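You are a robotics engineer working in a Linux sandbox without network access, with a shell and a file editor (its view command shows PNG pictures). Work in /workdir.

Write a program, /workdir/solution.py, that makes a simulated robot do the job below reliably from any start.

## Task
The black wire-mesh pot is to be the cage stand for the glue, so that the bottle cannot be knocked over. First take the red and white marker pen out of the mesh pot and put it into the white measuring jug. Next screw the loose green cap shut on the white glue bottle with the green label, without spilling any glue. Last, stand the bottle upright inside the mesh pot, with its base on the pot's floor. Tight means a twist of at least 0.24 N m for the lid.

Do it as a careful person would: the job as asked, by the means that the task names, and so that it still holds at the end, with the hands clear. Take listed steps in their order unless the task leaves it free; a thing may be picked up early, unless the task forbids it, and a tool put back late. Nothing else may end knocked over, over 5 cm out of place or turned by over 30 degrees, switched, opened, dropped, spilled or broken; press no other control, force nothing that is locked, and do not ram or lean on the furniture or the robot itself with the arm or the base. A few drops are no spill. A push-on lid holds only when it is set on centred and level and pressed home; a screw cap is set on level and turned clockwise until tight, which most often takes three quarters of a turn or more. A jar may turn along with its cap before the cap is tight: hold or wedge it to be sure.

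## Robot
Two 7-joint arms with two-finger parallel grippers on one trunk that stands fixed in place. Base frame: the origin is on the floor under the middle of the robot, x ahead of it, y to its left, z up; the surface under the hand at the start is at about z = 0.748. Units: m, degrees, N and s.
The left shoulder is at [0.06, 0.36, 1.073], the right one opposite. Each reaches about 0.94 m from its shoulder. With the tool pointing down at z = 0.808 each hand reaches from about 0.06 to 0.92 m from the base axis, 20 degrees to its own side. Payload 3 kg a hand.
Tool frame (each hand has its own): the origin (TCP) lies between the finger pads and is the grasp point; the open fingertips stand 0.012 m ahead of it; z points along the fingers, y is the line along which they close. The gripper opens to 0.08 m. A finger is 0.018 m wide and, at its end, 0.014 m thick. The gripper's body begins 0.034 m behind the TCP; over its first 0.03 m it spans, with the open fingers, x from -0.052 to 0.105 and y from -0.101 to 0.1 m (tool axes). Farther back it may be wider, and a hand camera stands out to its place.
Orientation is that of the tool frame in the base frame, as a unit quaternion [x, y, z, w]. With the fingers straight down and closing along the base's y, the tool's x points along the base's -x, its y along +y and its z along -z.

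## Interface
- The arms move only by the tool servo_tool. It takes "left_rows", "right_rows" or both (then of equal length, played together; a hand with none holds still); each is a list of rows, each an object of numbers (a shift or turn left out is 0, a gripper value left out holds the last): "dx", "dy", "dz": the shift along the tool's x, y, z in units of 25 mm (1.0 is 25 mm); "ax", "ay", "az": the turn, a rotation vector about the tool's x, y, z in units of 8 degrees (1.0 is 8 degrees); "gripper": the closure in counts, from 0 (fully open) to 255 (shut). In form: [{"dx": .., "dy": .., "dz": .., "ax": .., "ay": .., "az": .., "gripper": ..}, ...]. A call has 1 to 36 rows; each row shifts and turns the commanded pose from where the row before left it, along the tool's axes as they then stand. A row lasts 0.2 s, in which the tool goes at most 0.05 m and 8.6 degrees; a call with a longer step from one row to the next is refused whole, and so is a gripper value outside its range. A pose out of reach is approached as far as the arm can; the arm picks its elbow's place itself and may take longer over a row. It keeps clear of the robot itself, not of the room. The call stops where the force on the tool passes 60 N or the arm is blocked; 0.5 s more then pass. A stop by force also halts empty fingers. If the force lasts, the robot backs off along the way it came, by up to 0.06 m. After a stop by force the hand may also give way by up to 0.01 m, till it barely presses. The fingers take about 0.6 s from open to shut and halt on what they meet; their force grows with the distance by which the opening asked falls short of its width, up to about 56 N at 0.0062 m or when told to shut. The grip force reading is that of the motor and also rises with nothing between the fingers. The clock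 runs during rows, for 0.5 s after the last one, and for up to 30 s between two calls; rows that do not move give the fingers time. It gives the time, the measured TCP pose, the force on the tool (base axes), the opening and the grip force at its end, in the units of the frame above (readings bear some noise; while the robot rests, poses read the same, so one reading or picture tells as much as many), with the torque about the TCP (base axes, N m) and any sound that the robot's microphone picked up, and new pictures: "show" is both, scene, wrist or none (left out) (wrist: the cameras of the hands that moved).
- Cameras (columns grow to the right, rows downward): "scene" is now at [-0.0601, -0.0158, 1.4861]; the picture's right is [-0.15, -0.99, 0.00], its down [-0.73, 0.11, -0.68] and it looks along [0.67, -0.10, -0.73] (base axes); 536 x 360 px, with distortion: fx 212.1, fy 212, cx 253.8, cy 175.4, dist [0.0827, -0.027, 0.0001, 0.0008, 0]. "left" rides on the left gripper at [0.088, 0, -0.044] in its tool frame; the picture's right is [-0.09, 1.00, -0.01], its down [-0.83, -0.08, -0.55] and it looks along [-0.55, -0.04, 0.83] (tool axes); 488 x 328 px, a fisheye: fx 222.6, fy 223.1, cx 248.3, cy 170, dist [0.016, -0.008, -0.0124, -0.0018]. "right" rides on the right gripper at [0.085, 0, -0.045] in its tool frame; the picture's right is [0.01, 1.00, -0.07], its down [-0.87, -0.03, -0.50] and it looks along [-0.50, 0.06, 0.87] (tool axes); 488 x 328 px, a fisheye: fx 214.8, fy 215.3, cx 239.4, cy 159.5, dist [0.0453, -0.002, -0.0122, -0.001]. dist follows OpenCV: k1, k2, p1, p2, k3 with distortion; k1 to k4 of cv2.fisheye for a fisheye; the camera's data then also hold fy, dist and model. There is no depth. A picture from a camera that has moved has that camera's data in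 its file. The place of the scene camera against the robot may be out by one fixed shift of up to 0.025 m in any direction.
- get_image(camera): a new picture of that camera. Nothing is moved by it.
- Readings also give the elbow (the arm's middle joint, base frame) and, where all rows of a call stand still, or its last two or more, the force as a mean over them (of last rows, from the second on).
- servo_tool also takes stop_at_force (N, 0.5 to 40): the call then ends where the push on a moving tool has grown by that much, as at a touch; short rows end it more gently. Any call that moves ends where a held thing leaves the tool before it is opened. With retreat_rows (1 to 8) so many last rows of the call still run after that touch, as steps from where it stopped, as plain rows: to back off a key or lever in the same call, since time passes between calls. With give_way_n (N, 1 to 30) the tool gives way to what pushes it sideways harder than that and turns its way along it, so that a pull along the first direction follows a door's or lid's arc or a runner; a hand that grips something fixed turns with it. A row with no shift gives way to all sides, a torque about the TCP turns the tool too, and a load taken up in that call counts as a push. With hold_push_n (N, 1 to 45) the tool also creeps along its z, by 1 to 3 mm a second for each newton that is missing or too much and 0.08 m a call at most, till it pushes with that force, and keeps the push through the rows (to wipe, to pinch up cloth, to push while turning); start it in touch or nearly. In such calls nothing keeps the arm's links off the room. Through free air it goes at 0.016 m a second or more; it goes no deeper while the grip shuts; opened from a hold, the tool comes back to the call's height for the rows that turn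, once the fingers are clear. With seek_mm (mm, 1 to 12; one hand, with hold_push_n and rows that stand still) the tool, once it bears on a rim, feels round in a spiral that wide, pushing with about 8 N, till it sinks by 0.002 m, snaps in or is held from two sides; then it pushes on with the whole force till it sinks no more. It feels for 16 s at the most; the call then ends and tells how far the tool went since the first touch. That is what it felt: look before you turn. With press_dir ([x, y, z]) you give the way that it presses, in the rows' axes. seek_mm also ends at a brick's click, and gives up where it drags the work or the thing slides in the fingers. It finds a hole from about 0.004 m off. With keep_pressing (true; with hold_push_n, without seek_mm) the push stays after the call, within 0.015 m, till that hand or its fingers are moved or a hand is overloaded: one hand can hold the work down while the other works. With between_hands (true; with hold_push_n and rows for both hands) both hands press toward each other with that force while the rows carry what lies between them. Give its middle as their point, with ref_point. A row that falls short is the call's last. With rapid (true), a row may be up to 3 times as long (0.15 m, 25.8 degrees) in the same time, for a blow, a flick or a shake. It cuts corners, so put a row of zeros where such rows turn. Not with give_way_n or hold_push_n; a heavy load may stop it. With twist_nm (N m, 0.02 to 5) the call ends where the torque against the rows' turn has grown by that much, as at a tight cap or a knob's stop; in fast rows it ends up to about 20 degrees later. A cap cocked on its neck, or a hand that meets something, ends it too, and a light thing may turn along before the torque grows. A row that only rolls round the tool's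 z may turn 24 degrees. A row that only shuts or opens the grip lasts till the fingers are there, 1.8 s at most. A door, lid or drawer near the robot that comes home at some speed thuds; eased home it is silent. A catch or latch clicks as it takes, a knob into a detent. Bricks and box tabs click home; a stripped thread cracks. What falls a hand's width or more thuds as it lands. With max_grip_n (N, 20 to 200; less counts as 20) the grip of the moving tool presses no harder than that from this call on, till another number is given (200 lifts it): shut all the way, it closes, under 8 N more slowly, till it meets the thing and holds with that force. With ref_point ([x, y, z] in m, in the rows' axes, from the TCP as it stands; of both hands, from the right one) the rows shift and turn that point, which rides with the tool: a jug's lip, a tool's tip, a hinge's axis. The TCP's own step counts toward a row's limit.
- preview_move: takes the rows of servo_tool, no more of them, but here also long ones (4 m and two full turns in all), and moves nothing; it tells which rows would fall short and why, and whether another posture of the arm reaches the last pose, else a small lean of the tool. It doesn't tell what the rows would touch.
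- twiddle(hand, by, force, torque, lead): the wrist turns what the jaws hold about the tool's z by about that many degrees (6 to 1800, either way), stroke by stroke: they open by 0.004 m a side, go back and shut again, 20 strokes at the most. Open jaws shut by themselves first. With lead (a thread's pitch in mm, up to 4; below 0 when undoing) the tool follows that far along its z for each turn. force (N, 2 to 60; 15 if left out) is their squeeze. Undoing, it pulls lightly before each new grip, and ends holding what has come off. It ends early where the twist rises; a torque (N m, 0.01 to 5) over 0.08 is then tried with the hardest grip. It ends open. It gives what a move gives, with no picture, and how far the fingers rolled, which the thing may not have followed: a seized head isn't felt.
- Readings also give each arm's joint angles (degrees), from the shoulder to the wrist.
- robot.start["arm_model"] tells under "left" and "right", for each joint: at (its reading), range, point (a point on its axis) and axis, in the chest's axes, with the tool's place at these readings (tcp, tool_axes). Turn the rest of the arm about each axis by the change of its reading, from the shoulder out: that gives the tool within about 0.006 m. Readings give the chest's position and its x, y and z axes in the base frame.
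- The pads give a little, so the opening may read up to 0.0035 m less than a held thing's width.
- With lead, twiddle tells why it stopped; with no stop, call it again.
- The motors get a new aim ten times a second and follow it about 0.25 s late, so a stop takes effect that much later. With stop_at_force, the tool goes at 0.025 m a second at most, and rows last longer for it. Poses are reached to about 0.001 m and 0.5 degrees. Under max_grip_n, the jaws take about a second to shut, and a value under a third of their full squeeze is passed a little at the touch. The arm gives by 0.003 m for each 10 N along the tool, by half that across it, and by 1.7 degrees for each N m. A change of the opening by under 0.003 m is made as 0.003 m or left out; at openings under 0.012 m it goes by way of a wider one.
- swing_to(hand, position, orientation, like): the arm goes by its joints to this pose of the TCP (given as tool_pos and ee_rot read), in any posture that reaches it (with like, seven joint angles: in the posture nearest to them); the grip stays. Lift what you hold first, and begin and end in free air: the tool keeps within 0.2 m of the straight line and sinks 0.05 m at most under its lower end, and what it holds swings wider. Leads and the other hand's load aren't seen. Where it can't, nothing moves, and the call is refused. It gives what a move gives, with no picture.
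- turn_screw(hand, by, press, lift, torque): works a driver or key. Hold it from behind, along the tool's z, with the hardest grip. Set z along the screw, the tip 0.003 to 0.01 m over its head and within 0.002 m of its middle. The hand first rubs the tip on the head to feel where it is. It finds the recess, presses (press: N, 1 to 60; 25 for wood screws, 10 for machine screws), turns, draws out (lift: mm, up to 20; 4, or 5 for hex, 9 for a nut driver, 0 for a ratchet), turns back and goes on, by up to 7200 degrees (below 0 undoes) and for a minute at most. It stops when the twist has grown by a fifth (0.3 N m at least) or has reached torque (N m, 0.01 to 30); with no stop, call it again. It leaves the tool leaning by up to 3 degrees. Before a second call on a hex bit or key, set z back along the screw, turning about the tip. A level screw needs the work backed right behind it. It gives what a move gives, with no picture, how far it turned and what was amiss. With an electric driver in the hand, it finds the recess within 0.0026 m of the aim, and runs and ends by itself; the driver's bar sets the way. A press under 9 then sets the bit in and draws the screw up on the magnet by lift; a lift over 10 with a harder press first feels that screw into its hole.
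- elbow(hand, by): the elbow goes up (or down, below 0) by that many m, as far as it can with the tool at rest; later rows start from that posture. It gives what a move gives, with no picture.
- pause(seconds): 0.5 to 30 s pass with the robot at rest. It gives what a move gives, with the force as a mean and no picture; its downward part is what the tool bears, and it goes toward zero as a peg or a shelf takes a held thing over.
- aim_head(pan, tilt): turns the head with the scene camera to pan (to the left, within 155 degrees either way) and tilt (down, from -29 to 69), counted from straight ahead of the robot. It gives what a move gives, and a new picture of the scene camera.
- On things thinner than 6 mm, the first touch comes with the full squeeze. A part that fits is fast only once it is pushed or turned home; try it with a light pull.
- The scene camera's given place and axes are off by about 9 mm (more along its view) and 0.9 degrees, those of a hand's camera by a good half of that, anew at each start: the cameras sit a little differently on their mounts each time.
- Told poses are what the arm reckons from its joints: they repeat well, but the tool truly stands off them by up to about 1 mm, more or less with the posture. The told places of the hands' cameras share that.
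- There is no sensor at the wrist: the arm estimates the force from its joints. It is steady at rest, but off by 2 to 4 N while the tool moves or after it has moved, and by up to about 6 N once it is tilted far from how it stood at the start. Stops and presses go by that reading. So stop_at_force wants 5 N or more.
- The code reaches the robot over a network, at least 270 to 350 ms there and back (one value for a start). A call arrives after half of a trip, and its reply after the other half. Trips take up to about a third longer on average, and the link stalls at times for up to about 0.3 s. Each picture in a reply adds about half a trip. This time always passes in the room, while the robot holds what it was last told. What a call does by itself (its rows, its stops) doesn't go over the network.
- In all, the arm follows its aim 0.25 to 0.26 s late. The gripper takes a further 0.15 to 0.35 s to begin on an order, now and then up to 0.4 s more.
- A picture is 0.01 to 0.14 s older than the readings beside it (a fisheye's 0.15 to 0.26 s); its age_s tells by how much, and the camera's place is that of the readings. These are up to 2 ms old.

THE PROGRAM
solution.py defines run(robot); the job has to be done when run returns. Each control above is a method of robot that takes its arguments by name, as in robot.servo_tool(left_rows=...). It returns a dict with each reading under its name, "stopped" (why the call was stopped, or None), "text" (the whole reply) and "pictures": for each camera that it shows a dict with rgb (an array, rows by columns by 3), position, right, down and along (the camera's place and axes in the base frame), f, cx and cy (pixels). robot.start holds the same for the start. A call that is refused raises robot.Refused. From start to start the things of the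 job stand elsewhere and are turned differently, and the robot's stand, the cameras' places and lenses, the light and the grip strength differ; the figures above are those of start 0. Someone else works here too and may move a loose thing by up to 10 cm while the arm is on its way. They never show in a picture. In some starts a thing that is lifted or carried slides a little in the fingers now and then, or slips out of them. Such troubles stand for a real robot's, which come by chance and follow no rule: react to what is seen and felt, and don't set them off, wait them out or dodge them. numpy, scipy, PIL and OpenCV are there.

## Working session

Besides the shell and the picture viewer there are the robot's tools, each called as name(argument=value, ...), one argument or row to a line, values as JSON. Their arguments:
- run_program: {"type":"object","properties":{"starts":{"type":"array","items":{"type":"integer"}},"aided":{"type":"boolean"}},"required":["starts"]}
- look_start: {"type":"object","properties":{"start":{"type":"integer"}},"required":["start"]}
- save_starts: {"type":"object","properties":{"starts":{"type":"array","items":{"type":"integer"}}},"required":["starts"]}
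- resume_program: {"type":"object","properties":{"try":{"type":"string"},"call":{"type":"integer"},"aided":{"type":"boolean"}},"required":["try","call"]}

Start 0 reads:
time_s: 0.0
left_tool_pos: [0.5009, 0.1892, 1.1741]
left_ee_rot: [-0.001, 1.0, 0.0, -0.001]
left_contact_force: [0.0, 0.0, 0.0]
left_moment: [0.0, 0.0, 0.0]
left_gripper_width: 0.0801
left_grip_force: 0.0
left_joint angles: [9.8, -16.1, 10.0, 120.7, 2.9, 75.4, 18.8]
left_elbow: [0.0479, 0.348, 1.3989]
right_tool_pos: [0.6194, -0.3054, 1.1927]
right_ee_rot: [0.0, 1.0, 0.0, 0.0]
right_contact_force: [0.0, 0.0, 0.0]
right_moment: [0.0, 0.0, 0.0]
right_gripper_width: 0.0801
right_grip_force: 0.1
right_joint angles: [3.4, -0.2, 2.2, 100.8, 0.0, 79.4, 5.5]
right_elbow: [0.1411, -0.3522, 1.3889]
chest position: [-0.0, -0.0, 1.0731]
chest axes: [[1.0, 0.0001, 0.0], [-0.0001, 1.0, 0.0], [0.0, 0.0, 1.0]]
head pan, tilt: [-8.7, 47.3]
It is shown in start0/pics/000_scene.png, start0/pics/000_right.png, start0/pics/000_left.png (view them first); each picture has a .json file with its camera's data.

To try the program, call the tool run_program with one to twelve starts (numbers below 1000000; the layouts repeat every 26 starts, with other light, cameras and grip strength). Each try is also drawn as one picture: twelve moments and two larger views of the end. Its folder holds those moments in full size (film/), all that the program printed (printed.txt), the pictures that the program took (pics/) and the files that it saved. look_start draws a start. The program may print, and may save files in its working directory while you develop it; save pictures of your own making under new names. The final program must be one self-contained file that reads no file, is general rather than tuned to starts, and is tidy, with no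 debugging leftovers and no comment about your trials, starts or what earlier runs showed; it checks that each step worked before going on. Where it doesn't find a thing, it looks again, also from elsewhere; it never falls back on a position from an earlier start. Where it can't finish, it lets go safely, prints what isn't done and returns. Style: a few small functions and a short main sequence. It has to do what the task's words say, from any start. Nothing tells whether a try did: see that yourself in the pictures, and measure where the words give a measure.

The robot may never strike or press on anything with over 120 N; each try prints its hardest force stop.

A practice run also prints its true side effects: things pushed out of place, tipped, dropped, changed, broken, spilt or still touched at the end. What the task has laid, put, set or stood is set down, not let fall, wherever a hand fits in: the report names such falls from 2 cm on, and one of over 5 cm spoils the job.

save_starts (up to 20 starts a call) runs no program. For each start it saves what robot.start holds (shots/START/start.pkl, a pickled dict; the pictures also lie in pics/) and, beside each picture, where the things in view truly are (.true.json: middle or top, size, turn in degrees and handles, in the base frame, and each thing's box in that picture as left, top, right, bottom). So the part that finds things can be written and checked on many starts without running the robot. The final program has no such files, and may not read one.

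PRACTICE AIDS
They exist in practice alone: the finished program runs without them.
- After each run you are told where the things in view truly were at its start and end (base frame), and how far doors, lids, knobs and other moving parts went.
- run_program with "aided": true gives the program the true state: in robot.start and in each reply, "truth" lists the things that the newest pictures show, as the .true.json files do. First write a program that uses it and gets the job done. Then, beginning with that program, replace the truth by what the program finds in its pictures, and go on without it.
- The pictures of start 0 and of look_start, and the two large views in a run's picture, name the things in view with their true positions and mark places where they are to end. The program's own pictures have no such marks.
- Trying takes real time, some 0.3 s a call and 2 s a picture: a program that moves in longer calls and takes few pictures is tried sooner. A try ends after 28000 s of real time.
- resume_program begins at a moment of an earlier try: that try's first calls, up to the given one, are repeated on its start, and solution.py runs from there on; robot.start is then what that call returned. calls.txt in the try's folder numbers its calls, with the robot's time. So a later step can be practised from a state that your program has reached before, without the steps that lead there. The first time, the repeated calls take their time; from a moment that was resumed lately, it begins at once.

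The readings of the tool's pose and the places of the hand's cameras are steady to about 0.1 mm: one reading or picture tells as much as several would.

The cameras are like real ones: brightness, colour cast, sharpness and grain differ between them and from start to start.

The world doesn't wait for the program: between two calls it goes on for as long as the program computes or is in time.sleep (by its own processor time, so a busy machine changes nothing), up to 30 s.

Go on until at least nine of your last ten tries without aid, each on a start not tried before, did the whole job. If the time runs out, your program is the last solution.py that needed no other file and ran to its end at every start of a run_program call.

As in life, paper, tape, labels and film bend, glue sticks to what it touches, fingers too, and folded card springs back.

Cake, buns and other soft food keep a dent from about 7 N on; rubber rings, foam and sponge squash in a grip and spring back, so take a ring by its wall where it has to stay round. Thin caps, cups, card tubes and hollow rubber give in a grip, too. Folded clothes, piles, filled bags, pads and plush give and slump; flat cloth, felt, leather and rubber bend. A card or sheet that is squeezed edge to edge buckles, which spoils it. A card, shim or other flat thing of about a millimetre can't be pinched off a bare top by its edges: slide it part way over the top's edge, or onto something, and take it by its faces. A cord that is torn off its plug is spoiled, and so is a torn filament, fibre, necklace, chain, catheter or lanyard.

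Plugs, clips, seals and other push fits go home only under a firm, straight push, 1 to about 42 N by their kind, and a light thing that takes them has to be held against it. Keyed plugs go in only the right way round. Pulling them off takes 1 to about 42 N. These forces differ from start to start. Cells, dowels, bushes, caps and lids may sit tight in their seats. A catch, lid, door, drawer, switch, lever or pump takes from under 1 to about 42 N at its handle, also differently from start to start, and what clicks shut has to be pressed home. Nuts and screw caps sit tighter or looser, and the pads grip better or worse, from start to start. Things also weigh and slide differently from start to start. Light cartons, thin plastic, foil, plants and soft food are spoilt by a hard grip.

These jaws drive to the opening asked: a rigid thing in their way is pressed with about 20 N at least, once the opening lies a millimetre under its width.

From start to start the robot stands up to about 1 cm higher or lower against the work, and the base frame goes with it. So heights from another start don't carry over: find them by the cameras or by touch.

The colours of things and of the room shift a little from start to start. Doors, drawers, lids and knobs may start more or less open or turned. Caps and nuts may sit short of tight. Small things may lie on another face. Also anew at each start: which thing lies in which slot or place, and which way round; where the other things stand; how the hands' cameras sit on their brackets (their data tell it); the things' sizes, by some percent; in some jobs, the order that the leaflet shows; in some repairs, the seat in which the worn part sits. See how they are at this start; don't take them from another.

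```bash
cd /workdir; ls -laR . | head -50; cat start0/pics/*.json; nproc; python3 -c "import cv2, scipy, numpy; print(cv2.__version__, scipy.__version__, numpy.__version__)"
```

```text
.:
total 16
drwxr-xr-x  4 agent agent 4096 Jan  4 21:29 .
drwxr-xr-x 22 root  root  4096 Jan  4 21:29 ..
drwxr-xr-x  2 agent agent 4096 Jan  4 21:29 pics
drwxr-xr-x  3 agent agent 4096 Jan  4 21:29 start0

./pics:
total 8
drwxr-xr-x 2 agent agent 4096 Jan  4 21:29 .
drwxr-xr-x 4 agent agent 4096 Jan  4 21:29 ..

./start0:
total 12
drwxr-xr-x 3 agent agent 4096 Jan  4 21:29 .
drwxr-xr-x 4 agent agent 4096 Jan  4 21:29 ..
drwxr-xr-x 2 agent agent 4096 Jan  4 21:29 pics

./start0/pics:
total 704
drwxr-xr-x 2 agent agent   4096 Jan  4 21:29 .
drwxr-xr-x 3 agent agent   4096 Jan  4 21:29 ..
-rw-r--r-- 1 agent agent    274 Jan  1  1970 000_left.json
-rw-r--r-- 1 agent agent 244695 Jan  1  1970 000_left.png
-rw-r--r-- 1 agent agent    276 Jan  1  1970 000_right.json
-rw-r--r-- 1 agent agent 203122 Jan  1  1970 000_right.png
-rw-r--r-- 1 agent agent    276 Jan  1  1970 000_scene.json
-rw-r--r-- 1 agent agent 249450 Jan  1  1970 000_scene.png
{"position": [0.4133, 0.1898, 1.2174], "right": [0.0859, 0.9963, 0.0105], "down": [0.8315, -0.0774, 0.5502], "along": [0.5489, -0.0386, -0.835], "f": 222.6, "cx": 248.3, "cy": 170.0, "fy": 223.1, "dist": [0.016, -0.008, -0.0124, -0.0018], "model": "fisheye", "age_s": 0.242}{"position": [0.5345, -0.3056, 1.2384], "right": [-0.0078, 0.9978, 0.0654], "down": [0.8678, -0.0258, 0.4962], "along": [0.4968, 0.0605, -0.8657], "f": 214.8, "cx": 239.4, "cy": 159.5, "fy": 215.3, "dist": [0.0453, -0.002, -0.0122, -0.001], "model": "fisheye", "age_s": 0.189}{"position": [-0.0601, -0.0158, 1.4861], "right": [-0.1506, -0.9886, 0.0], "down": [-0.726, 0.1106, -0.6788], "along":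 [0.671, -0.1022, -0.7343], "f": 212.1, "cx": 253.8, "cy": 175.4, "fy": 212.0, "dist": [0.0827, -0.027, 0.0001, 0.0008, 0], "model": "radial", "age_s": 0.087}2
4.12.0 1.16.1 2.3.5
```

View /workdir/start0/pics/000_scene.png

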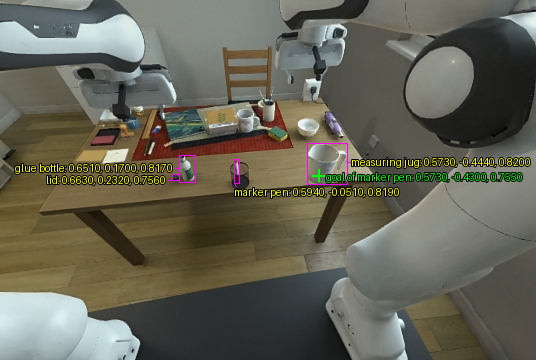

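View /workdir/start0/pics/000_right.png

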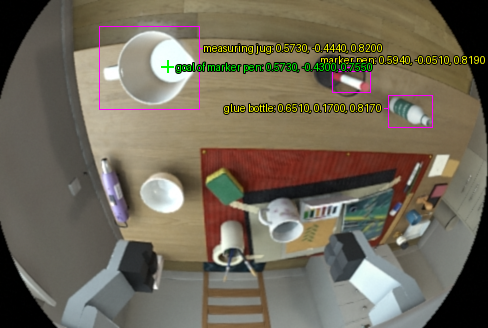

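View /workdir/start0/pics/000_left.png

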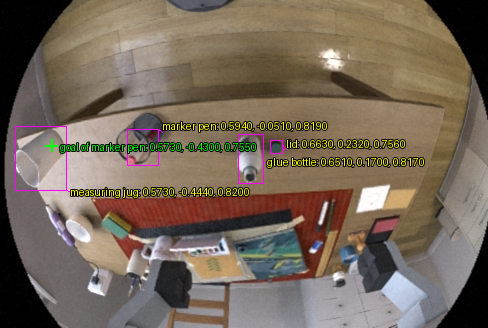

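save_starts(
  starts=[0,1,2,3,4,5,6,7,8,9,10,11,12,13,14,15,16,17,18,19],
)

```text
shots/0: start.pkl, pics/000_scene.true.json, pics/000_right.true.json, pics/000_left.true.json
shots/1: start.pkl, pics/000_scene.true.json, pics/000_right.true.json, pics/000_left.true.json
shots/2: start.pkl, pics/000_scene.true.json, pics/000_right.true.json, pics/000_left.true.json
shots/3: start.pkl, pics/000_scene.true.json, pics/000_right.true.json, pics/000_left.true.json
shots/4: start.pkl, pics/000_scene.true.json, pics/000_right.true.json, pics/000_left.true.json
shots/5: start.pkl, pics/000_scene.true.json, pics/000_right.true.json, pics/000_left.true.json
shots/6: start.pkl, pics/000_scene.true.json, pics/000_right.true.json, pics/000_left.true.json
shots/7: start.pkl, pics/000_scene.true.json, pics/000_right.true.json, pics/000_left.true.json
shots/8: start.pkl, pics/000_scene.true.json, pics/000_right.true.json, pics/000_left.true.json
shots/9: start.pkl, pics/000_scene.true.json, pics/000_right.true.json, pics/000_left.true.json
shots/10: start.pkl, pics/000_scene.true.json, pics/000_right.true.json, pics/000_left.true.json
shots/11: start.pkl, pics/000_scene.true.json, pics/000_right.true.json, pics/000_left.true.json
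shots/12: start.pkl, pics/000_scene.true.json, pics/000_right.true.json, pics/000_left.true.json
shots/13: start.pkl, pics/000_scene.true.json, pics/000_right.true.json, pics/000_left.true.json
shots/14: start.pkl, pics/000_scene.true.json, pics/000_right.true.json, pics/000_left.true.json
shots/15: start.pkl, pics/000_scene.true.json, pics/000_right.true.json, pics/000_left.true.json
shots/16: start.pkl, pics/000_scene.true.json, pics/000_right.true.json, pics/000_left.true.json
shots/17: start.pkl, pics/000_scene.true.json, pics/000_right.true.json, pics/000_left.true.json
shots/18: start.pkl, pics/000_scene.true.json, pics/000_right.true.json, pics/000_left.true.json
shots/19: start.pkl, pics/000_scene.true.json, pics/000_right.true.json, pics/000_left.true.json
```

```bash
cd /workdir; ls -R shots | head -30; cat shots/0/pics/*.true.json
```

```text
shots:
0
1
10
11
12
13
14
15
16
17
18
19
2
3
4
5
6
7
8
9

shots/0:
pics
start.pkl

shots/0/pics:
000_left.json
000_left.png
000_left.true.json
{"time_s": 0.0, "things": [{"name": "marker pen", "centre": [0.594, -0.051, 0.819], "size": [0.135, 0.02, 0.018], "yaw": -5.0, "tilt": 90, "foot_top_z": [0.751, 0.887], "box": [127, 129, 158, 165]}, {"name": "measuring jug", "centre": [0.573, -0.444, 0.82], "size": [0.173, 0.12, 0.145], "yaw": -89.0, "tilt": 0, "foot_top_z": [0.748, 0.893], "handles": [[0.574, -0.525, 0.827]], "box": [15, 126, 66, 190]}, {"name": "glue bottle", "centre": [0.651, 0.17, 0.817], "size": [0.048, 0.048, 0.138], "yaw": 13.0, "tilt": 0, "foot_top_z": [0.748, 0.886], "box": [238, 134, 263, 183]}, {"name": "lid", "centre": [0.663, 0.232, 0.756], "size": [0.028, 0.028, 0.016], "yaw": -83.0, "tilt": 0, "foot_top_z": [0.748, 0.764], "box": [270, 140, 282, 153]}]}{"time_s": 0.0, "things": [{"name": "marker pen",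 "centre": [0.594, -0.051, 0.819], "size": [0.135, 0.02, 0.018], "yaw": -5.0, "tilt": 90, "foot_top_z": [0.751, 0.887], "box": [332, 71, 370, 92]}, {"name": "measuring jug", "centre": [0.573, -0.444, 0.82], "size": [0.173, 0.12, 0.145], "yaw": -89.0, "tilt": 0, "foot_top_z": [0.748, 0.893], "handles": [[0.574, -0.525, 0.827]], "box": [99, 26, 199, 109]}, {"name": "glue bottle", "centre": [0.651, 0.17, 0.817], "size": [0.048, 0.048, 0.138], "yaw": 13.0, "tilt": 0, "foot_top_z": [0.748, 0.886], "box": [388, 95, 432, 127]}, {"name": "lid", "centre": [0.663, 0.232, 0.756], "size": [0.028, 0.028, 0.016], "yaw": -83.0, "tilt": 0, "foot_top_z": [0.748, 0.764]}]}{"time_s": 0.0, "things": [{"name": "marker pen", "centre": [0.594, -0.051, 0.819], "size": [0.135, 0.02, 0.018], "yaw": -5.0, "tilt": 90, "foot_top_z": [0.751, 0.887], "box": [234, 159, 239, 183]}, {"name": "measuring jug", "centre": [0.573, -0.444, 0.82], "size": [0.173, 0.12, 0.145], "yaw": -89.0, "tilt": 0, "foot_top_z": [0.748, 0.893], "handles": [[0.574, -0.525, 0.827]], "box": [307, 143, 347, 184]}, {"name": "glue bottle", "centre": [0.651, 0.17, 0.817], "size": [0.048, 0.048, 0.138], "yaw": 13.0, "tilt": 0, "foot_top_z": [0.748, 0.886], "box": [179, 155, 195, 182]}, {"name": "lid", "centre": [0.663, 0.232, 0.756], "size": [0.028, 0.028, 0.016], "yaw": -83.0, "tilt": 0, "foot_top_z": [0.748, 0.764], "box": [172, 174, 179, 180]}]}
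```

save_starts(
  starts=[20,21,22,23,24,25,26,27,28,29,30,31,32,33,34,35,36,37,38,39],
)

```text
shots/20: start.pkl, pics/000_scene.true.json, pics/000_right.true.json, pics/000_left.true.json
shots/21: start.pkl, pics/000_scene.true.json, pics/000_right.true.json, pics/000_left.true.json
shots/22: start.pkl, pics/000_scene.true.json, pics/000_right.true.json, pics/000_left.true.json
shots/23: start.pkl, pics/000_scene.true.json, pics/000_right.true.json, pics/000_left.true.json
shots/24: start.pkl, pics/000_scene.true.json, pics/000_right.true.json, pics/000_left.true.json
shots/25: start.pkl, pics/000_scene.true.json, pics/000_right.true.json, pics/000_left.true.json
shots/26: start.pkl, pics/000_scene.true.json, pics/000_right.true.json, pics/000_left.true.json
shots/27: start.pkl, pics/000_scene.true.json, pics/000_right.true.json, pics/000_left.true.json
shots/28: start.pkl, pics/000_scene.true.json, pics/000_right.true.json, pics/000_left.true.json
shots/29: start.pkl, pics/000_scene.true.json, pics/000_right.true.json, pics/000_left.true.json
shots/30: start.pkl, pics/000_scene.true.json, pics/000_right.true.json, pics/000_left.true.json
shots/31: start.pkl, pics/000_scene.true.json, pics/000_right.true.json, pics/000_left.true.json
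shots/32: start.pkl, pics/000_scene.true.json, pics/000_right.true.json, pics/000_left.true.json
shots/33: start.pkl, pics/000_scene.true.json, pics/000_right.true.json, pics/000_left.true.json
shots/34: start.pkl, pics/000_scene.true.json, pics/000_right.true.json, pics/000_left.true.json
shots/35: start.pkl, pics/000_scene.true.json, pics/000_right.true.json, pics/000_left.true.json
shots/36: start.pkl, pics/000_scene.true.json, pics/000_right.true.json, pics/000_left.true.json
shots/37: start.pkl, pics/000_scene.true.json, pics/000_right.true.json, pics/000_left.true.json
shots/38: start.pkl, pics/000_scene.true.json, pics/000_right.true.json, pics/000_left.true.json
shots/39: start.pkl, pics/000_scene.true.json, pics/000_right.true.json, pics/000_left.true.json
```

```bash
cd /workdir; cat > info.py <<'E'
import json,glob,pickle,sys
for s in range(40):
    T={}
    for f in glob.glob(f'shots/{s}/pics/*.true.json'):
        for t in json.load(open(f))['things']: T[t['name']]=t
    d=pickle.load(open(f'shots/{s}/start.pkl','rb'))
    print(s, d['left_tool_pos'], d['right_tool_pos'], d['head pan, tilt'])
    for n,t in sorted(T.items()): print('   ',n,t['centre'],t['size'],t['yaw'],t['tilt'],t['foot_top_z'])
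E
python3 info.py; python3 -c "
import pickle
d=pickle.load(open('shots/0/start.pkl','rb'))
for k,v in d.items():
    if k=='pictures':
        for c,p in v.items(): print(c,{a:(b if a!='rgb' else b.shape) for a,b in p.items()})
    else: print(k,':',v)
"
```

```text
0 [0.5009, 0.1892, 1.1741] [0.6194, -0.3054, 1.1927] [-8.7, 47.3]
    glue bottle [0.651, 0.17, 0.817] [0.048, 0.048, 0.138] 13.0 0 [0.748, 0.886]
    lid [0.663, 0.232, 0.756] [0.028, 0.028, 0.016] -83.0 0 [0.748, 0.764]
    marker pen [0.594, -0.051, 0.819] [0.135, 0.02, 0.018] -5.0 90 [0.751, 0.887]
    measuring jug [0.573, -0.444, 0.82] [0.173, 0.12, 0.145] -89.0 0 [0.748, 0.893]
1 [0.625, 0.206, 1.1281] [0.5846, -0.2316, 1.182] [-14.4, 41.6]
    glue bottle [0.672, -0.103, 0.824] [0.048, 0.048, 0.138] 119.0 0 [0.755, 0.893]
    lid [0.7, 0.246, 0.763] [0.028, 0.028, 0.016] -94.0 0 [0.755, 0.771]
    marker pen [0.823, 0.02, 0.826] [0.135, 0.02, 0.018] -50.0 90 [0.759, 0.894]
    measuring jug [0.662, -0.371, 0.827] [0.173, 0.12, 0.145] -58.0 0 [0.755, 0.9]
    pen pot [0.807, 0.015, 0.804] [0.08, 0.08, 0.098] -156.0 0 [0.755, 0.853]
2 [0.593, 0.2594, 1.1863] [0.5487, -0.2191, 1.1686] [2.1, 46.3]
    glue bottle [0.647, -0.055, 0.813] [0.048, 0.048, 0.138] 134.0 0 [0.744, 0.882]
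    lid [0.702, 0.249, 0.752] [0.028, 0.028, 0.016] -87.0 0 [0.744, 0.76]
    marker pen [0.722, 0.04, 0.816] [0.135, 0.02, 0.018] -154.0 90 [0.748, 0.883]
    measuring jug [0.706, -0.366, 0.817] [0.173, 0.12, 0.145] 39.0 0 [0.744, 0.889]
stopped : None
text : time_s: 0.0
left_tool_pos: [0.5009, 0.1892, 1.1741]
left_ee_rot: [-0.001, 1.0, 0.0, -0.001]
left_contact_force: [0.0, 0.0, 0.0]
left_moment: [0.0, 0.0, 0.0]
left_gripper_width: 0.0801
left_grip_force: 0.0
left_joint angles: [9.8, -16.1, 10.0, 120.7, 2.9, 75.4, 18.8]
left_elbow: [0.0479, 0.348, 1.3989]
right_tool_pos: [0.6194, -0.3054, 1.1927]
right_ee_rot: [0.0, 1.0, 0.0, 0.0]
right_contact_force: [0.0, 0.0, 0.0]
right_moment: [0.0, 0.0, 0.0]
right_gripper_width: 0.0801
right_grip_force: 0.1
right_joint angles: [3.4, -0.2, 2.2, 100.8, 0.0, 79.4, 5.5]
right_elbow: [0.1411, -0.3522, 1.3889]
chest position: [-0.0, -0.0, 1.0731]
chest axes: [[1.0, 0.0001, 0.0], [-0.0001, 1.0, 0.0], [0.0, 0.0, 1.0]]
head pan, tilt: [-8.7, 47.3]
time_s : 0.0
left_tool_pos : [0.5009, 0.1892, 1.1741]
left_ee_rot : [-0.001, 1.0, 0.0, -0.001]
left_contact_force : [0.0, 0.0, 0.0]
left_moment : [0.0, 0.0, 0.0]
left_gripper_width : 0.0801
left_grip_force : 0.0
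left_joint angles : [9.8, -16.1, 10.0, 120.7, 2.9, 75.4, 18.8]
left_elbow : [0.0479, 0.348, 1.3989]
right_tool_pos : [0.6194, -0.3054, 1.1927]
right_ee_rot : [0.0, 1.0, 0.0, 0.0]
right_contact_force : [0.0, 0.0, 0.0]
right_moment : [0.0, 0.0, 0.0]
right_gripper_width : 0.0801
right_grip_force : 0.1
right_joint angles : [3.4, -0.2, 2.2, 100.8, 0.0, 79.4, 5.5]
right_elbow : [0.1411, -0.3522, 1.3889]
chest position : [-0.0, -0.0, 1.0731]
chest axes : [[1.0, 0.0001, 0.0], [-0.0001, 1.0, 0.0], [0.0, 0.0, 1.0]]
head pan, tilt : [-8.7, 47.3]
scene {'position': array([-0.0601, -0.0158,  1.4861]), 'right': array([-0.1506, -0.9886,  0.    ]), 'down': array([-0.726 ,  0.1106, -0.6788]), 'along': array([ 0.671 , -0.1022, -0.7343]), 'f': 212.1, 'cx': 253.8, 'cy': 175.4, 'fy': 212.0, 'dist': array([ 0.0827, -0.027 ,  0.0001,  0.0008,  0.    ]), 'model': 'radial', 'age_s': 0.087, 'rgb': (360, 536, 3)}
right {'position': array([ 0.5345, -0.3056,  1.2384]), 'right': array([-0.0078,  0.9978,  0.0654]), 'down': array([ 0.8678, -0.0258,  0.4962]), 'along': array([ 0.4968,  0.0605, -0.8657]), 'f': 214.8, 'cx': 239.4, 'cy': 159.5, 'fy': 215.3, 'dist': array([ 0.0453, -0.002 , -0.0122, -0.001 ]), 'model': 'fisheye', 'age_s': 0.189, 'rgb': (328, 488, 3)}
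left {'position': array([0.4133, 0.1898, 1.2174]), 'right': array([0.0859, 0.9963, 0.0105]), 'down': array([ 0.8315, -0.0774,  0.5502]), 'along': array([ 0.5489, -0.0386, -0.835 ]), 'f': 222.6, 'cx': 248.3, 'cy': 170.0, 'fy': 223.1, 'dist': array([ 0.016 , -0.008 , -0.0124, -0.0018]), 'model': 'fisheye', 'age_s': 0.242, 'rgb': (328, 488, 3)}
arm_model : {'left': {'at': [9.84, -16.14, 10.02, 120.66, 2.94, 75.37, 18.8], 'range': [[-164.0, 164.0], [-99.0, 99.0], [-164.0, 164.0], [6.0, 174.0], [-164.0, 164.0], [-33.0, 179.0], [-209.0, 119.0]], 'point': [[0.06, 0.36, 0.0], [0.06, 0.36, 0.0], [-0.0265, 0.375, 0.3036], [0.0479, 0.3475, 0.3261], [0.4181, 0.2176, 0.3081], [0.4181, 0.2176, 0.3081], [0.5012, 0.1893, 0.201]], 'axis': [[0.0, 0.0, -1.0], [0.1709, 0.9853, 0.0], [0.2738, -0.0475, -0.9606], [0.3329, 0.9417, 0.0484], [-0.9158, 0.3107, 0.2544], [0.321, 0.9471, -0.0012], [0.0023, 0.0005, 1.0]], 'slides': [False, False, False, False, False, False, False], 'tcp': [0.501, 0.1892, 0.101], 'tool_axes': [[-1.0, -0.0014, 0.0023], [-0.0014, 1.0, -0.0005], [-0.0023, -0.0005, -1.0]]}, 'right': {'at': [3.36, -0.17, 2.2, 100.77, -0.01, 79.38, 5.54], 'range': [[-164.0, 164.0], [-99.0, 99.0], [-164.0, 164.0], [6.0, 174.0], [-164.0, 164.0], [-33.0, 179.0], [-209.0, 119.0]], 'point': [[0.06, -0.36, 0.0], [0.06, -0.36, 0.0], [0.0591, -0.3601, 0.316], [0.1412, -0.3521, 0.3162], [0.532, -0.314, 0.3267], [0.532, -0.314, 0.3267], [0.6196, -0.3055, 0.2197]], 'axis': [[0.0, 0.0, 1.0], [-0.0587, 0.9983, 0.0], [-0.0029, -0.0002, 1.0], [-0.097, 0.9953, -0.0001], [0.9783, 0.0953, -0.184], [-0.097, 0.9953, -0.0002], [0.0004, -0.0002, -1.0]], 'slides': [False, False, False, False, False, False, False], 'tcp': [0.6196, -0.3055, 0.1197], 'tool_axes': [[-1.0, -0.0004, -0.0004], [-0.0004, 1.0, -0.0002], [0.0004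, -0.0002, -1.0]]}}Traceback (most recent call last):
  File "/workdir/info.py", line 8, in <module>
    for n,t in sorted(T.items()): print('   ',n,t['centre'],t['size'],t['yaw'],t['tilt'],t['foot_top_z'])
                                                ~^^^^^^^^^^
KeyError: 'centre'
```

```bash
cd /workdir; cat > info.py <<'E'
import json,glob,pickle,sys
for s in range(40):
    T={}
    for f in glob.glob(f'shots/{s}/pics/*.true.json'):
        for t in json.load(open(f))['things']:
            if 'centre' in t or t['name'] not in T: T[t['name']]=t
    d=pickle.load(open(f'shots/{s}/start.pkl','rb'))
    print(s, d['left_tool_pos'], d['right_tool_pos'], d['head pan, tilt'])
    print('   ',' | '.join(f"{n[:5]} {t.get('centre',t.get('top'))} {t.get('yaw') if n[:2]=='me' else ''}" for n,t in sorted(T.items())))
    if s in (2,3): print(T)
E
python3 info.py; cat shots/*/pics/*.true.json | grep -o '"name": "[a-z ]*", "[a-z]*": [^s]*"size": [^]]*]' | sed 's/"centre.*"size/size/;s/"top.*"size/size/' | sort | uniq -c
```

```text
0 [0.5009, 0.1892, 1.1741] [0.6194, -0.3054, 1.1927] [-8.7, 47.3]
    glue  [0.651, 0.17, 0.817]  | lid [0.663, 0.232, 0.756]  | marke [0.594, -0.051, 0.819]  | measu [0.573, -0.444, 0.82] -89.0
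1 [0.625, 0.206, 1.1281] [0.5846, -0.2316, 1.182] [-14.4, 41.6]
    glue  [0.672, -0.103, 0.824]  | lid [0.7, 0.246, 0.763]  | marke [0.823, 0.02, 0.826]  | measu [0.662, -0.371, 0.827] -58.0 | pen p [0.807, 0.015, 0.804] 
2 [0.593, 0.2594, 1.1863] [0.5487, -0.2191, 1.1686] [2.1, 46.3]
    glue  [0.647, -0.055, 0.813]  | lid [0.702, 0.249, 0.752]  | marke [0.722, 0.04, 0.816]  | measu [0.706, -0.366, 0.817] 39.0 | pen p [0.721, 0.056, 0.748] 
{'marker pen': {'name': 'marker pen', 'centre': [0.722, 0.04, 0.816], 'size': [0.135, 0.02, 0.018], 'yaw': -154.0, 'tilt': 90, 'foot_top_z': [0.748, 0.883], 'box': [136, 127, 164, 161]}, 'measuring jug': {'name': 'measuring jug', 'centre': [0.706, -0.366, 0.817], 'size': [0.173, 0.12, 0.145], 'yaw': 39.0, 'tilt': 0, 'foot_top_z': [0.744, 0.889], 'handles': [[0.769, -0.316, 0.824]], 'box': [12, 110, 69, 171]}, 'glue bottle': {'name': 'glue bottle', 'centre': [0.647, -0.055, 0.813], 'size': [0.048, 0.048, 0.138], 'yaw': 134.0, 'tilt': 0, 'foot_top_z': [0.744, 0.882], 'box': [90, 95, 133, 132]}, 'pen pot': {'name': 'pen pot', 'top': [0.721, 0.056, 0.748], 'size': [0.055, 0.055], 'yaw': 99.0}, 'lid': {'name': 'lid', 'centre': [0.702, 0.249, 0.752], 'size': [0.028, 0.028, 0.016], 'yaw': -87.0, 'tilt': 0, 'foot_top_z': [0.744, 0.76], 'box': [235, 116, 246, 129]}}
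3 [0.5216, 0.159, 1.185] [0.5417, -0.4211, 1.164] [-23.1, 49.1]
    glue  [0.59, -0.014, 0.811]  | marke [0.584, -0.197, 0.813]  | measu [0.638, -0.417, 0.814] 131.0 | pen p [0.599, -0.189, 0.746] 
{'marker pen': {'name': 'marker pen', 'centre': [0.584, -0.197, 0.813], 'size': [0.135, 0.02, 0.018], 'yaw': 139.0, 'tilt': 90, 'foot_top_z': [0.746, 0.881], 'box': [75, 98, 110, 129]}, 'measuring jug': {'name': 'measuring jug', 'centre': [0.638, -0.417, 0.814], 'size': [0.173, 0.12, 0.145], 'yaw': 131.0, 'tilt': 0, 'foot_top_z': [0.742, 0.887], 'handles': [[0.585, -0.356, 0.822]], 'box': [16, 109, 73, 174]}, 'glue bottle': {'name': 'glue bottle', 'centre': [0.59, -0.014, 0.811], 'size': [0.048, 0.048, 0.138], 'yaw': 2.0, 'tilt': 0, 'foot_top_z': [0.742, 0.88], 'box': [145, 84, 180, 125]}, 'pen pot': {'name': 'pen pot', 'top': [0.599, -0.189, 0.746], 'size': [0.055, 0.055], 'yaw': 33.0}}
4 [0.532, 0.362, 1.1713] [0.5477, -0.0975, 1.1805] [-10.6, 54.3]
    glue  [0.561, 0.231, 0.822]  | lid [0.625, 0.267, 0.761]  | marke [0.699, 0.062, 0.825]  | measu [0.669, -0.229, 0.826] 44.0 | pen p [0.683, 0.063, 0.802] 
5 [0.5629, 0.3151, 1.1379] [0.4824, -0.2397, 1.1325] [0.4, 34.8]
    glue  [0.596, 0.202, 0.812]  | lid [0.67, 0.199, 0.751]  | marke [0.687, -0.036, 0.814]  | measu [0.629, -0.414, 0.815] 18.0 | pen p [0.703, -0.03, 0.747] 
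6 [0.515, 0.2018, 1.185] [0.5305, -0.2035, 1.2035] [3.2, 52.5]
    glue  [0.747, 0.184, 0.813]  | marke [0.742, -0.157, 0.816]  | measu [0.735, -0.358, 0.817] 139.0 | pen p [0.726, -0.156, 0.748] 
7 [0.4841, 0.2314, 1.1633] [0.5093, -0.2201, 1.1452] [0.7, 42.7]
    glue  [0.658, 0.074, 0.827]  | lid [0.667, 0.287, 0.766]  | marke [0.67, -0.116, 0.83]  | measu [0.717, -0.421, 0.831] 105.0 | pen p [0.678, -0.101, 0.807] 
8 [0.6224, 0.2805, 1.1209] [0.5131, -0.2033, 1.2105] [-8.0, 32.1]
    glue  [0.676, 0.057, 0.824]  | lid [0.698, 0.297, 0.763]  | marke [0.825, -0.058, 0.827]  | measu [0.757, -0.428, 0.828] -116.0 | pen p [0.842, -0.058, 0.759] 
9 [0.6626, 0.1485, 1.1168] [0.4502, -0.2569, 1.105] [-9.7, 32.7]
    glue  [0.747, -0.019, 0.818]  | lid [0.679, 0.189, 0.757]  | marke [0.64, -0.16, 0.82]  | measu [0.656, -0.463, 0.821] -141.0 | pen p [0.648, -0.175, 0.798] 
10 [0.5121, 0.2353, 1.1925] [0.5451, -0.2001, 1.1711] [-10.3, 34.6]
    glue  [0.754, 0.234, 0.82]  | marke [0.831, 0.037, 0.822]  | measu [0.799, -0.38, 0.823] -131.0 | pen p [0.814, 0.034, 0.755] 
11 [0.5282, 0.1337, 1.22] [0.619, -0.3157, 1.2052] [-2.5, 46.1]
    glue  [0.654, -0.028, 0.825]  | marke [0.8, -0.157, 0.828]  | measu [0.73, -0.388, 0.829] -107.0 | pen p [0.81, -0.171, 0.76] 
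12 [0.5435, 0.2128, 1.1198] [0.5375, -0.2705, 1.1861] [4.6, 49.3]
    glue  [0.797, 0.091, 0.821]  | lid [0.709, 0.301, 0.76]  | marke [0.743, -0.058, 0.823]  | measu [0.801, -0.345, 0.824] 161.0 | pen p [0.75, -0.073, 0.756] 
13 [0.5048, 0.1296, 1.1455] [0.5186, -0.4582, 1.1248] [-4.3, 48.0]
    glue  [0.728, -0.13, 0.827]  | lid [0.703, 0.227, 0.766]  | marke [0.605, -0.244, 0.83]  | measu [0.627, -0.462, 0.831] 126.0 | pen p [0.596, -0.229, 0.807] 
14 [0.5335, 0.2381, 1.1914] [0.5556, -0.1966, 1.2062] [-3.4, 49.7]
    glue  [0.631, 0.154, 0.813]  | marke [0.758, -0.041, 0.815]  | measu [0.728, -0.389, 0.816] -88.0 | pen p [0.773, -0.048, 0.748] 
15 [0.4218, 0.3104, 1.153] [0.6785, -0.1377, 1.1687] [-4.6, 30.9]
    glue  [0.735, 0.295, 0.819]  | lid [0.634, 0.308, 0.758]  | marke [0.755, 0.087, 0.822]  | measu [0.711, -0.083, 0.823] 158.0 | pen p [0.772, 0.088, 0.799] 
16 [0.5794, 0.1533, 1.1358] [0.5307, -0.268, 1.1528] [-18.2, 51.8]
    glue  [0.644, 0.067, 0.819]  | lid [0.651, 0.272, 0.758]  | marke [0.762, -0.291, 0.821]  | measu [0.612, -0.418, 0.822] 60.0 | pen p [0.765, -0.274, 0.799] 
17 [0.6522, 0.1107, 1.156] [0.5031, -0.3808, 1.1489] [-16.0, 49.1]
    glue  [0.761, -0.053, 0.821]  | lid [0.696, 0.198, 0.76]  | marke [0.72, -0.174, 0.824]  | measu [0.664, -0.649, 0.825] -161.0 | pen p [0.734, -0.183, 0.756] 
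18 [0.3322, 0.0511, 1.1472] [0.5276, -0.3329, 1.1448] [-9.2, 36.4]
    glue  [0.659, 0.069, 0.812]  | marke [0.664, -0.274, 0.815]  | measu [0.632, -0.536, 0.816] -4.0 | pen p [0.655, -0.288, 0.792] 
19 [0.6297, 0.1589, 1.1176] [0.4722, -0.2324, 1.1349] [4.5, 51.7]
    glue  [0.647, 0.035, 0.823]  | lid [0.704, 0.274, 0.762]  | marke [0.858, -0.137, 0.823]  | measu [0.806, -0.325, 0.826] -20.0 | pen p [0.872, -0.138, 0.759] 
20 [0.5415, 0.1324, 1.1705] [0.4966, -0.2957, 1.1779] [-7.8, 39.6]
    glue  [0.804, 0.003, 0.81]  | marke [0.716, -0.122, 0.813]  | measu [0.69, -0.268, 0.814] -7.0 | pen p [0.731, -0.128, 0.745] 
21 [0.6063, 0.3115, 1.1558] [0.6128, -0.3203, 1.1054] [-3.6, 34.3]
    glue  [0.723, 0.105, 0.814]  | lid [0.738, 0.267, 0.753]  | marke [0.686, -0.109, 0.816]  | measu [0.705, -0.334, 0.817] -138.0 | pen p [0.673, -0.098, 0.794] 
22 [0.4853, 0.0124, 1.2061] [0.4183, -0.439, 1.163] [-10.1, 30.8]
    glue  [0.613, -0.201, 0.815]  | marke [0.644, -0.363, 0.818]  | measu [0.641, -0.493, 0.819] -11.0 | pen p [0.659, -0.355, 0.75] 
23 [0.4851, 0.0036, 1.196] [0.5428, -0.4388, 1.1126] [-15.2, 36.3]
    glue  [0.776, -0.155, 0.815]  | marke [0.564, -0.271, 0.818]  | measu [0.637, -0.583, 0.819] -2.0 | pen p [0.581, -0.271, 0.795] 
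24 [0.6055, 0.2246, 1.1261] [0.5561, -0.3327, 1.1501] [-11.2, 38.2]
    glue  [0.684, 0.057, 0.815]  | lid [0.662, 0.226, 0.754]  | marke [0.744, -0.083, 0.818]  | measu [0.649, -0.396, 0.819] 149.0 | pen p [0.759, -0.089, 0.75] 
25 [0.5232, 0.1392, 1.1212] [0.575, -0.3542, 1.141] [0.1, 38.5]
    glue  [0.718, 0.085, 0.811]  | lid [0.653, 0.276, 0.75]  | marke [0.79, -0.353, 0.814]  | measu [0.709, -0.517, 0.815] 2.0 | pen p [0.803, -0.364, 0.791] 
26 [0.6079, 0.2688, 1.1238] [0.606, -0.2501, 1.1055] [-1.9, 36.4]
    glue  [0.651, 0.17, 0.817]  | lid [0.663, 0.232, 0.756]  | marke [0.594, -0.051, 0.819]  | measu [0.573, -0.444, 0.82] -89.0 | pen p [0.586, -0.066, 0.797] 
27 [0.5508, 0.1876, 1.1743] [0.512, -0.2719, 1.1563] [-3.0, 51.2]
    glue  [0.672, -0.103, 0.824]  | lid [0.7, 0.246, 0.763]  | marke [0.823, 0.02, 0.826]  | measu [0.662, -0.371, 0.827] -58.0 | pen p [0.807, 0.015, 0.759] 
28 [0.5161, 0.2111, 1.1876] [0.4825, -0.2494, 1.1618] [-2.5, 47.8]
    glue  [0.647, -0.055, 0.813]  | marke [0.722, 0.04, 0.816]  | measu [0.706, -0.366, 0.817] 39.0 | pen p [0.721, 0.056, 0.748] 
29 [0.6719, 0.1418, 1.0986] [0.5656, -0.361, 1.1094] [-3.9, 33.1]
    glue  [0.59, -0.014, 0.811]  | lid [0.669, 0.214, 0.75]  | marke [0.584, -0.197, 0.813]  | measu [0.638, -0.416, 0.814] 131.0 | paint [0.934, -0.046, 0.803]  | pen p [0.6, -0.189, 0.791]  | spong [0.792, -0.364, 0.761] 
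30 [0.4836, 0.3395, 1.2126] [0.5965, -0.1367, 1.1596] [-13.5, 44.0]
    glue  [0.561, 0.231, 0.822]  | marke [0.699, 0.062, 0.825]  | measu [0.669, -0.229, 0.826] 44.0 | pen p [0.683, 0.063, 0.802] 
31 [0.6359, 0.2463, 1.1757] [0.5028, -0.2493, 1.1816] [-23.7, 44.7]
    glue  [0.596, 0.202, 0.812]  | lid [0.67, 0.199, 0.751]  | marke [0.687, -0.036, 0.814]  | measu [0.629, -0.414, 0.815] 18.0 | pen p [0.703, -0.03, 0.747] 
32 [0.5057, 0.1932, 1.1443] [0.5116, -0.2814, 1.1131] [0.4, 41.9]
    glue  [0.747, 0.184, 0.813]  | lid [0.692, 0.259, 0.752]  | marke [0.742, -0.157, 0.816]  | measu [0.735, -0.358, 0.817] 139.0 | pen p [0.726, -0.156, 0.793] 
33 [0.5569, 0.1902, 1.1449] [0.5833, -0.3459, 1.1699] [-16.0, 42.5]
    glue  [0.658, 0.073, 0.827]  | lid [0.667, 0.287, 0.766]  | marke [0.67, -0.116, 0.83]  | measu [0.717, -0.422, 0.831] 105.0 | pen p [0.678, -0.101, 0.762] 
34 [0.5454, 0.165, 1.1742] [0.5741, -0.2586, 1.2162] [-16.0, 39.3]
    glue  [0.676, 0.057, 0.824]  | marke [0.825, -0.058, 0.827]  | measu [0.757, -0.428, 0.828] -116.0 | pen p [0.842, -0.058, 0.759] 
35 [0.6559, 0.1905, 1.1308] [0.547, -0.2869, 1.1959] [-7.8, 43.5]
    glue  [0.747, -0.019, 0.818]  | lid [0.679, 0.189, 0.757]  | marke [0.64, -0.16, 0.82]  | measu [0.656, -0.463, 0.821] -141.0 | pen p [0.648, -0.175, 0.798] 
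36 [0.593, 0.3691, 1.1607] [0.598, -0.1774, 1.1712] [-16.5, 41.9]
    glue  [0.754, 0.234, 0.82]  | lid [0.7, 0.299, 0.759]  | marke [0.831, 0.037, 0.822]  | measu [0.799, -0.38, 0.823] -131.0 | pen p [0.814, 0.034, 0.755] 
37 [0.5347, 0.1172, 1.1289] [0.4857, -0.2852, 1.18] [-7.1, 43.7]
    glue  [0.654, -0.028, 0.825]  | lid [0.702, 0.228, 0.764]  | marke [0.8, -0.157, 0.828]  | measu [0.73, -0.388, 0.829] -107.0 | pen p [0.81, -0.171, 0.76] 
38 [0.5894, 0.3113, 1.2069] [0.4729, -0.2025, 1.2081] [-7.0, 45.9]
    glue  [0.797, 0.091, 0.821]  | marke [0.742, -0.058, 0.823]  | measu [0.801, -0.345, 0.824] 161.0 | pen p [0.75, -0.073, 0.756] 
39 [0.3326, 0.0452, 1.1186] [0.4518, -0.3039, 1.198] [-21.2, 31.5]
    glue  [0.728, -0.13, 0.827]  | marke [0.605, -0.244, 0.83]  | measu [0.627, -0.462, 0.831] 126.0 | pen p [0.596, -0.229, 0.807] 
    120 "name": "glue bottle", size": [0.048, 0.048, 0.138]
     78 "name": "lid", size": [0.028, 0.028, 0.016]
    120 "name": "marker pen", size": [0.135, 0.02, 0.018]
    120 "name": "measuring jug", size": [0.173, 0.12, 0.145]
    114 "name": "pen pot", size": [0.055, 0.055]
     51 "name": "pen pot", size": [0.08, 0.08, 0.098]
```

```bash
cd /workdir; cat > mont.py <<'E'
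import sys,cv2,numpy as np
def mont(files,out,cols,scale=1.0):
    ims=[cv2.imread(f) if isinstance(f,str) else f for f in files]
    ims=[cv2.resize(i,None,fx=scale,fy=scale,interpolation=cv2.INTER_CUBIC) for i in ims]
    h=max(i.shape[0] for i in ims);w=max(i.shape[1] for i in ims)
    rows=(len(ims)+cols-1)//cols
    M=np.zeros((rows*h,cols*w,3),np.uint8)
    for k,i in enumerate(ims): M[k//cols*h:k//cols*h+i.shape[0],k%cols*w:k%cols*w+i.shape[1]]=i
    cv2.imwrite(out,M)
if __name__=='__main__':
    mont(sys.argv[4:],sys.argv[1],int(sys.argv[2]),float(sys.argv[3]))
E
mkdir -p v; python3 mont.py v/a.png 3 1 shots/{1,2,3,4,5,6,7,8,9}/pics/000_scene.png
```

```text
(no output)
```

View /workdir/v/a.png

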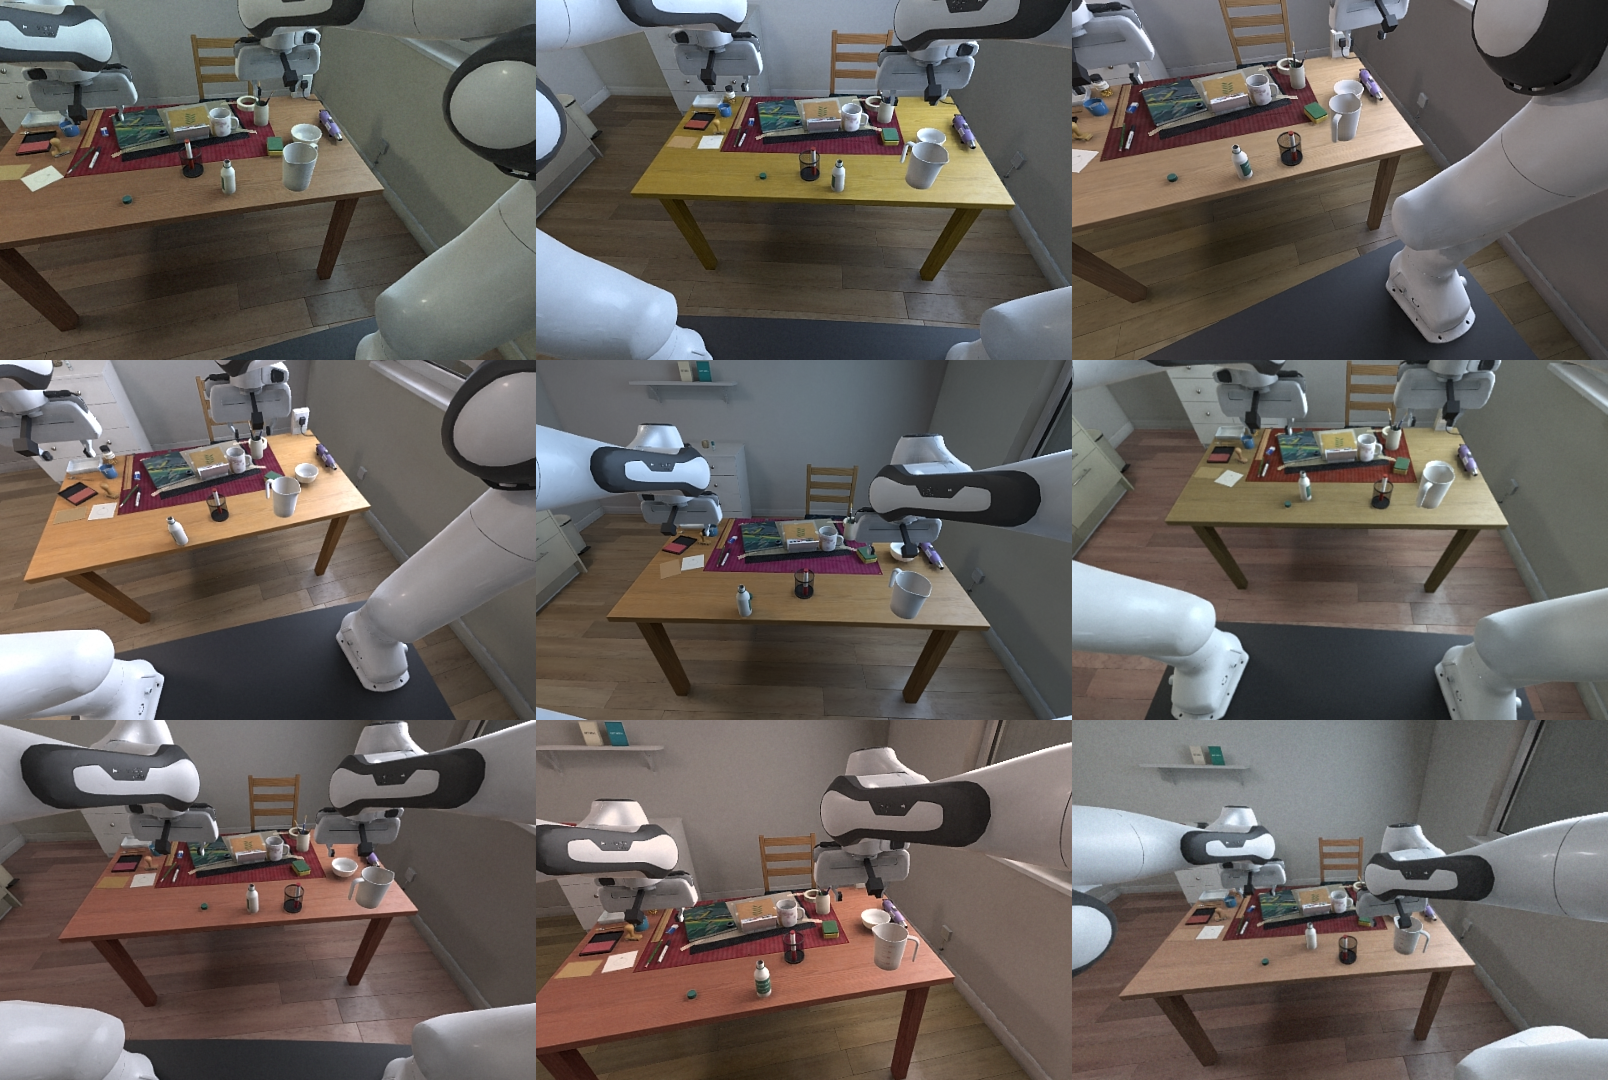

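```bash
cd /workdir; python3 mont.py v/a.png 3 1.1 shots/{1,2,3,4,5,6,7,8,9}/pics/000_left.png;  python3 mont.py v/b.png 3 1.1 shots/{10,11,12,13,14,15,16,17,19}/pics/000_right.png
```

```text
(no output)
```

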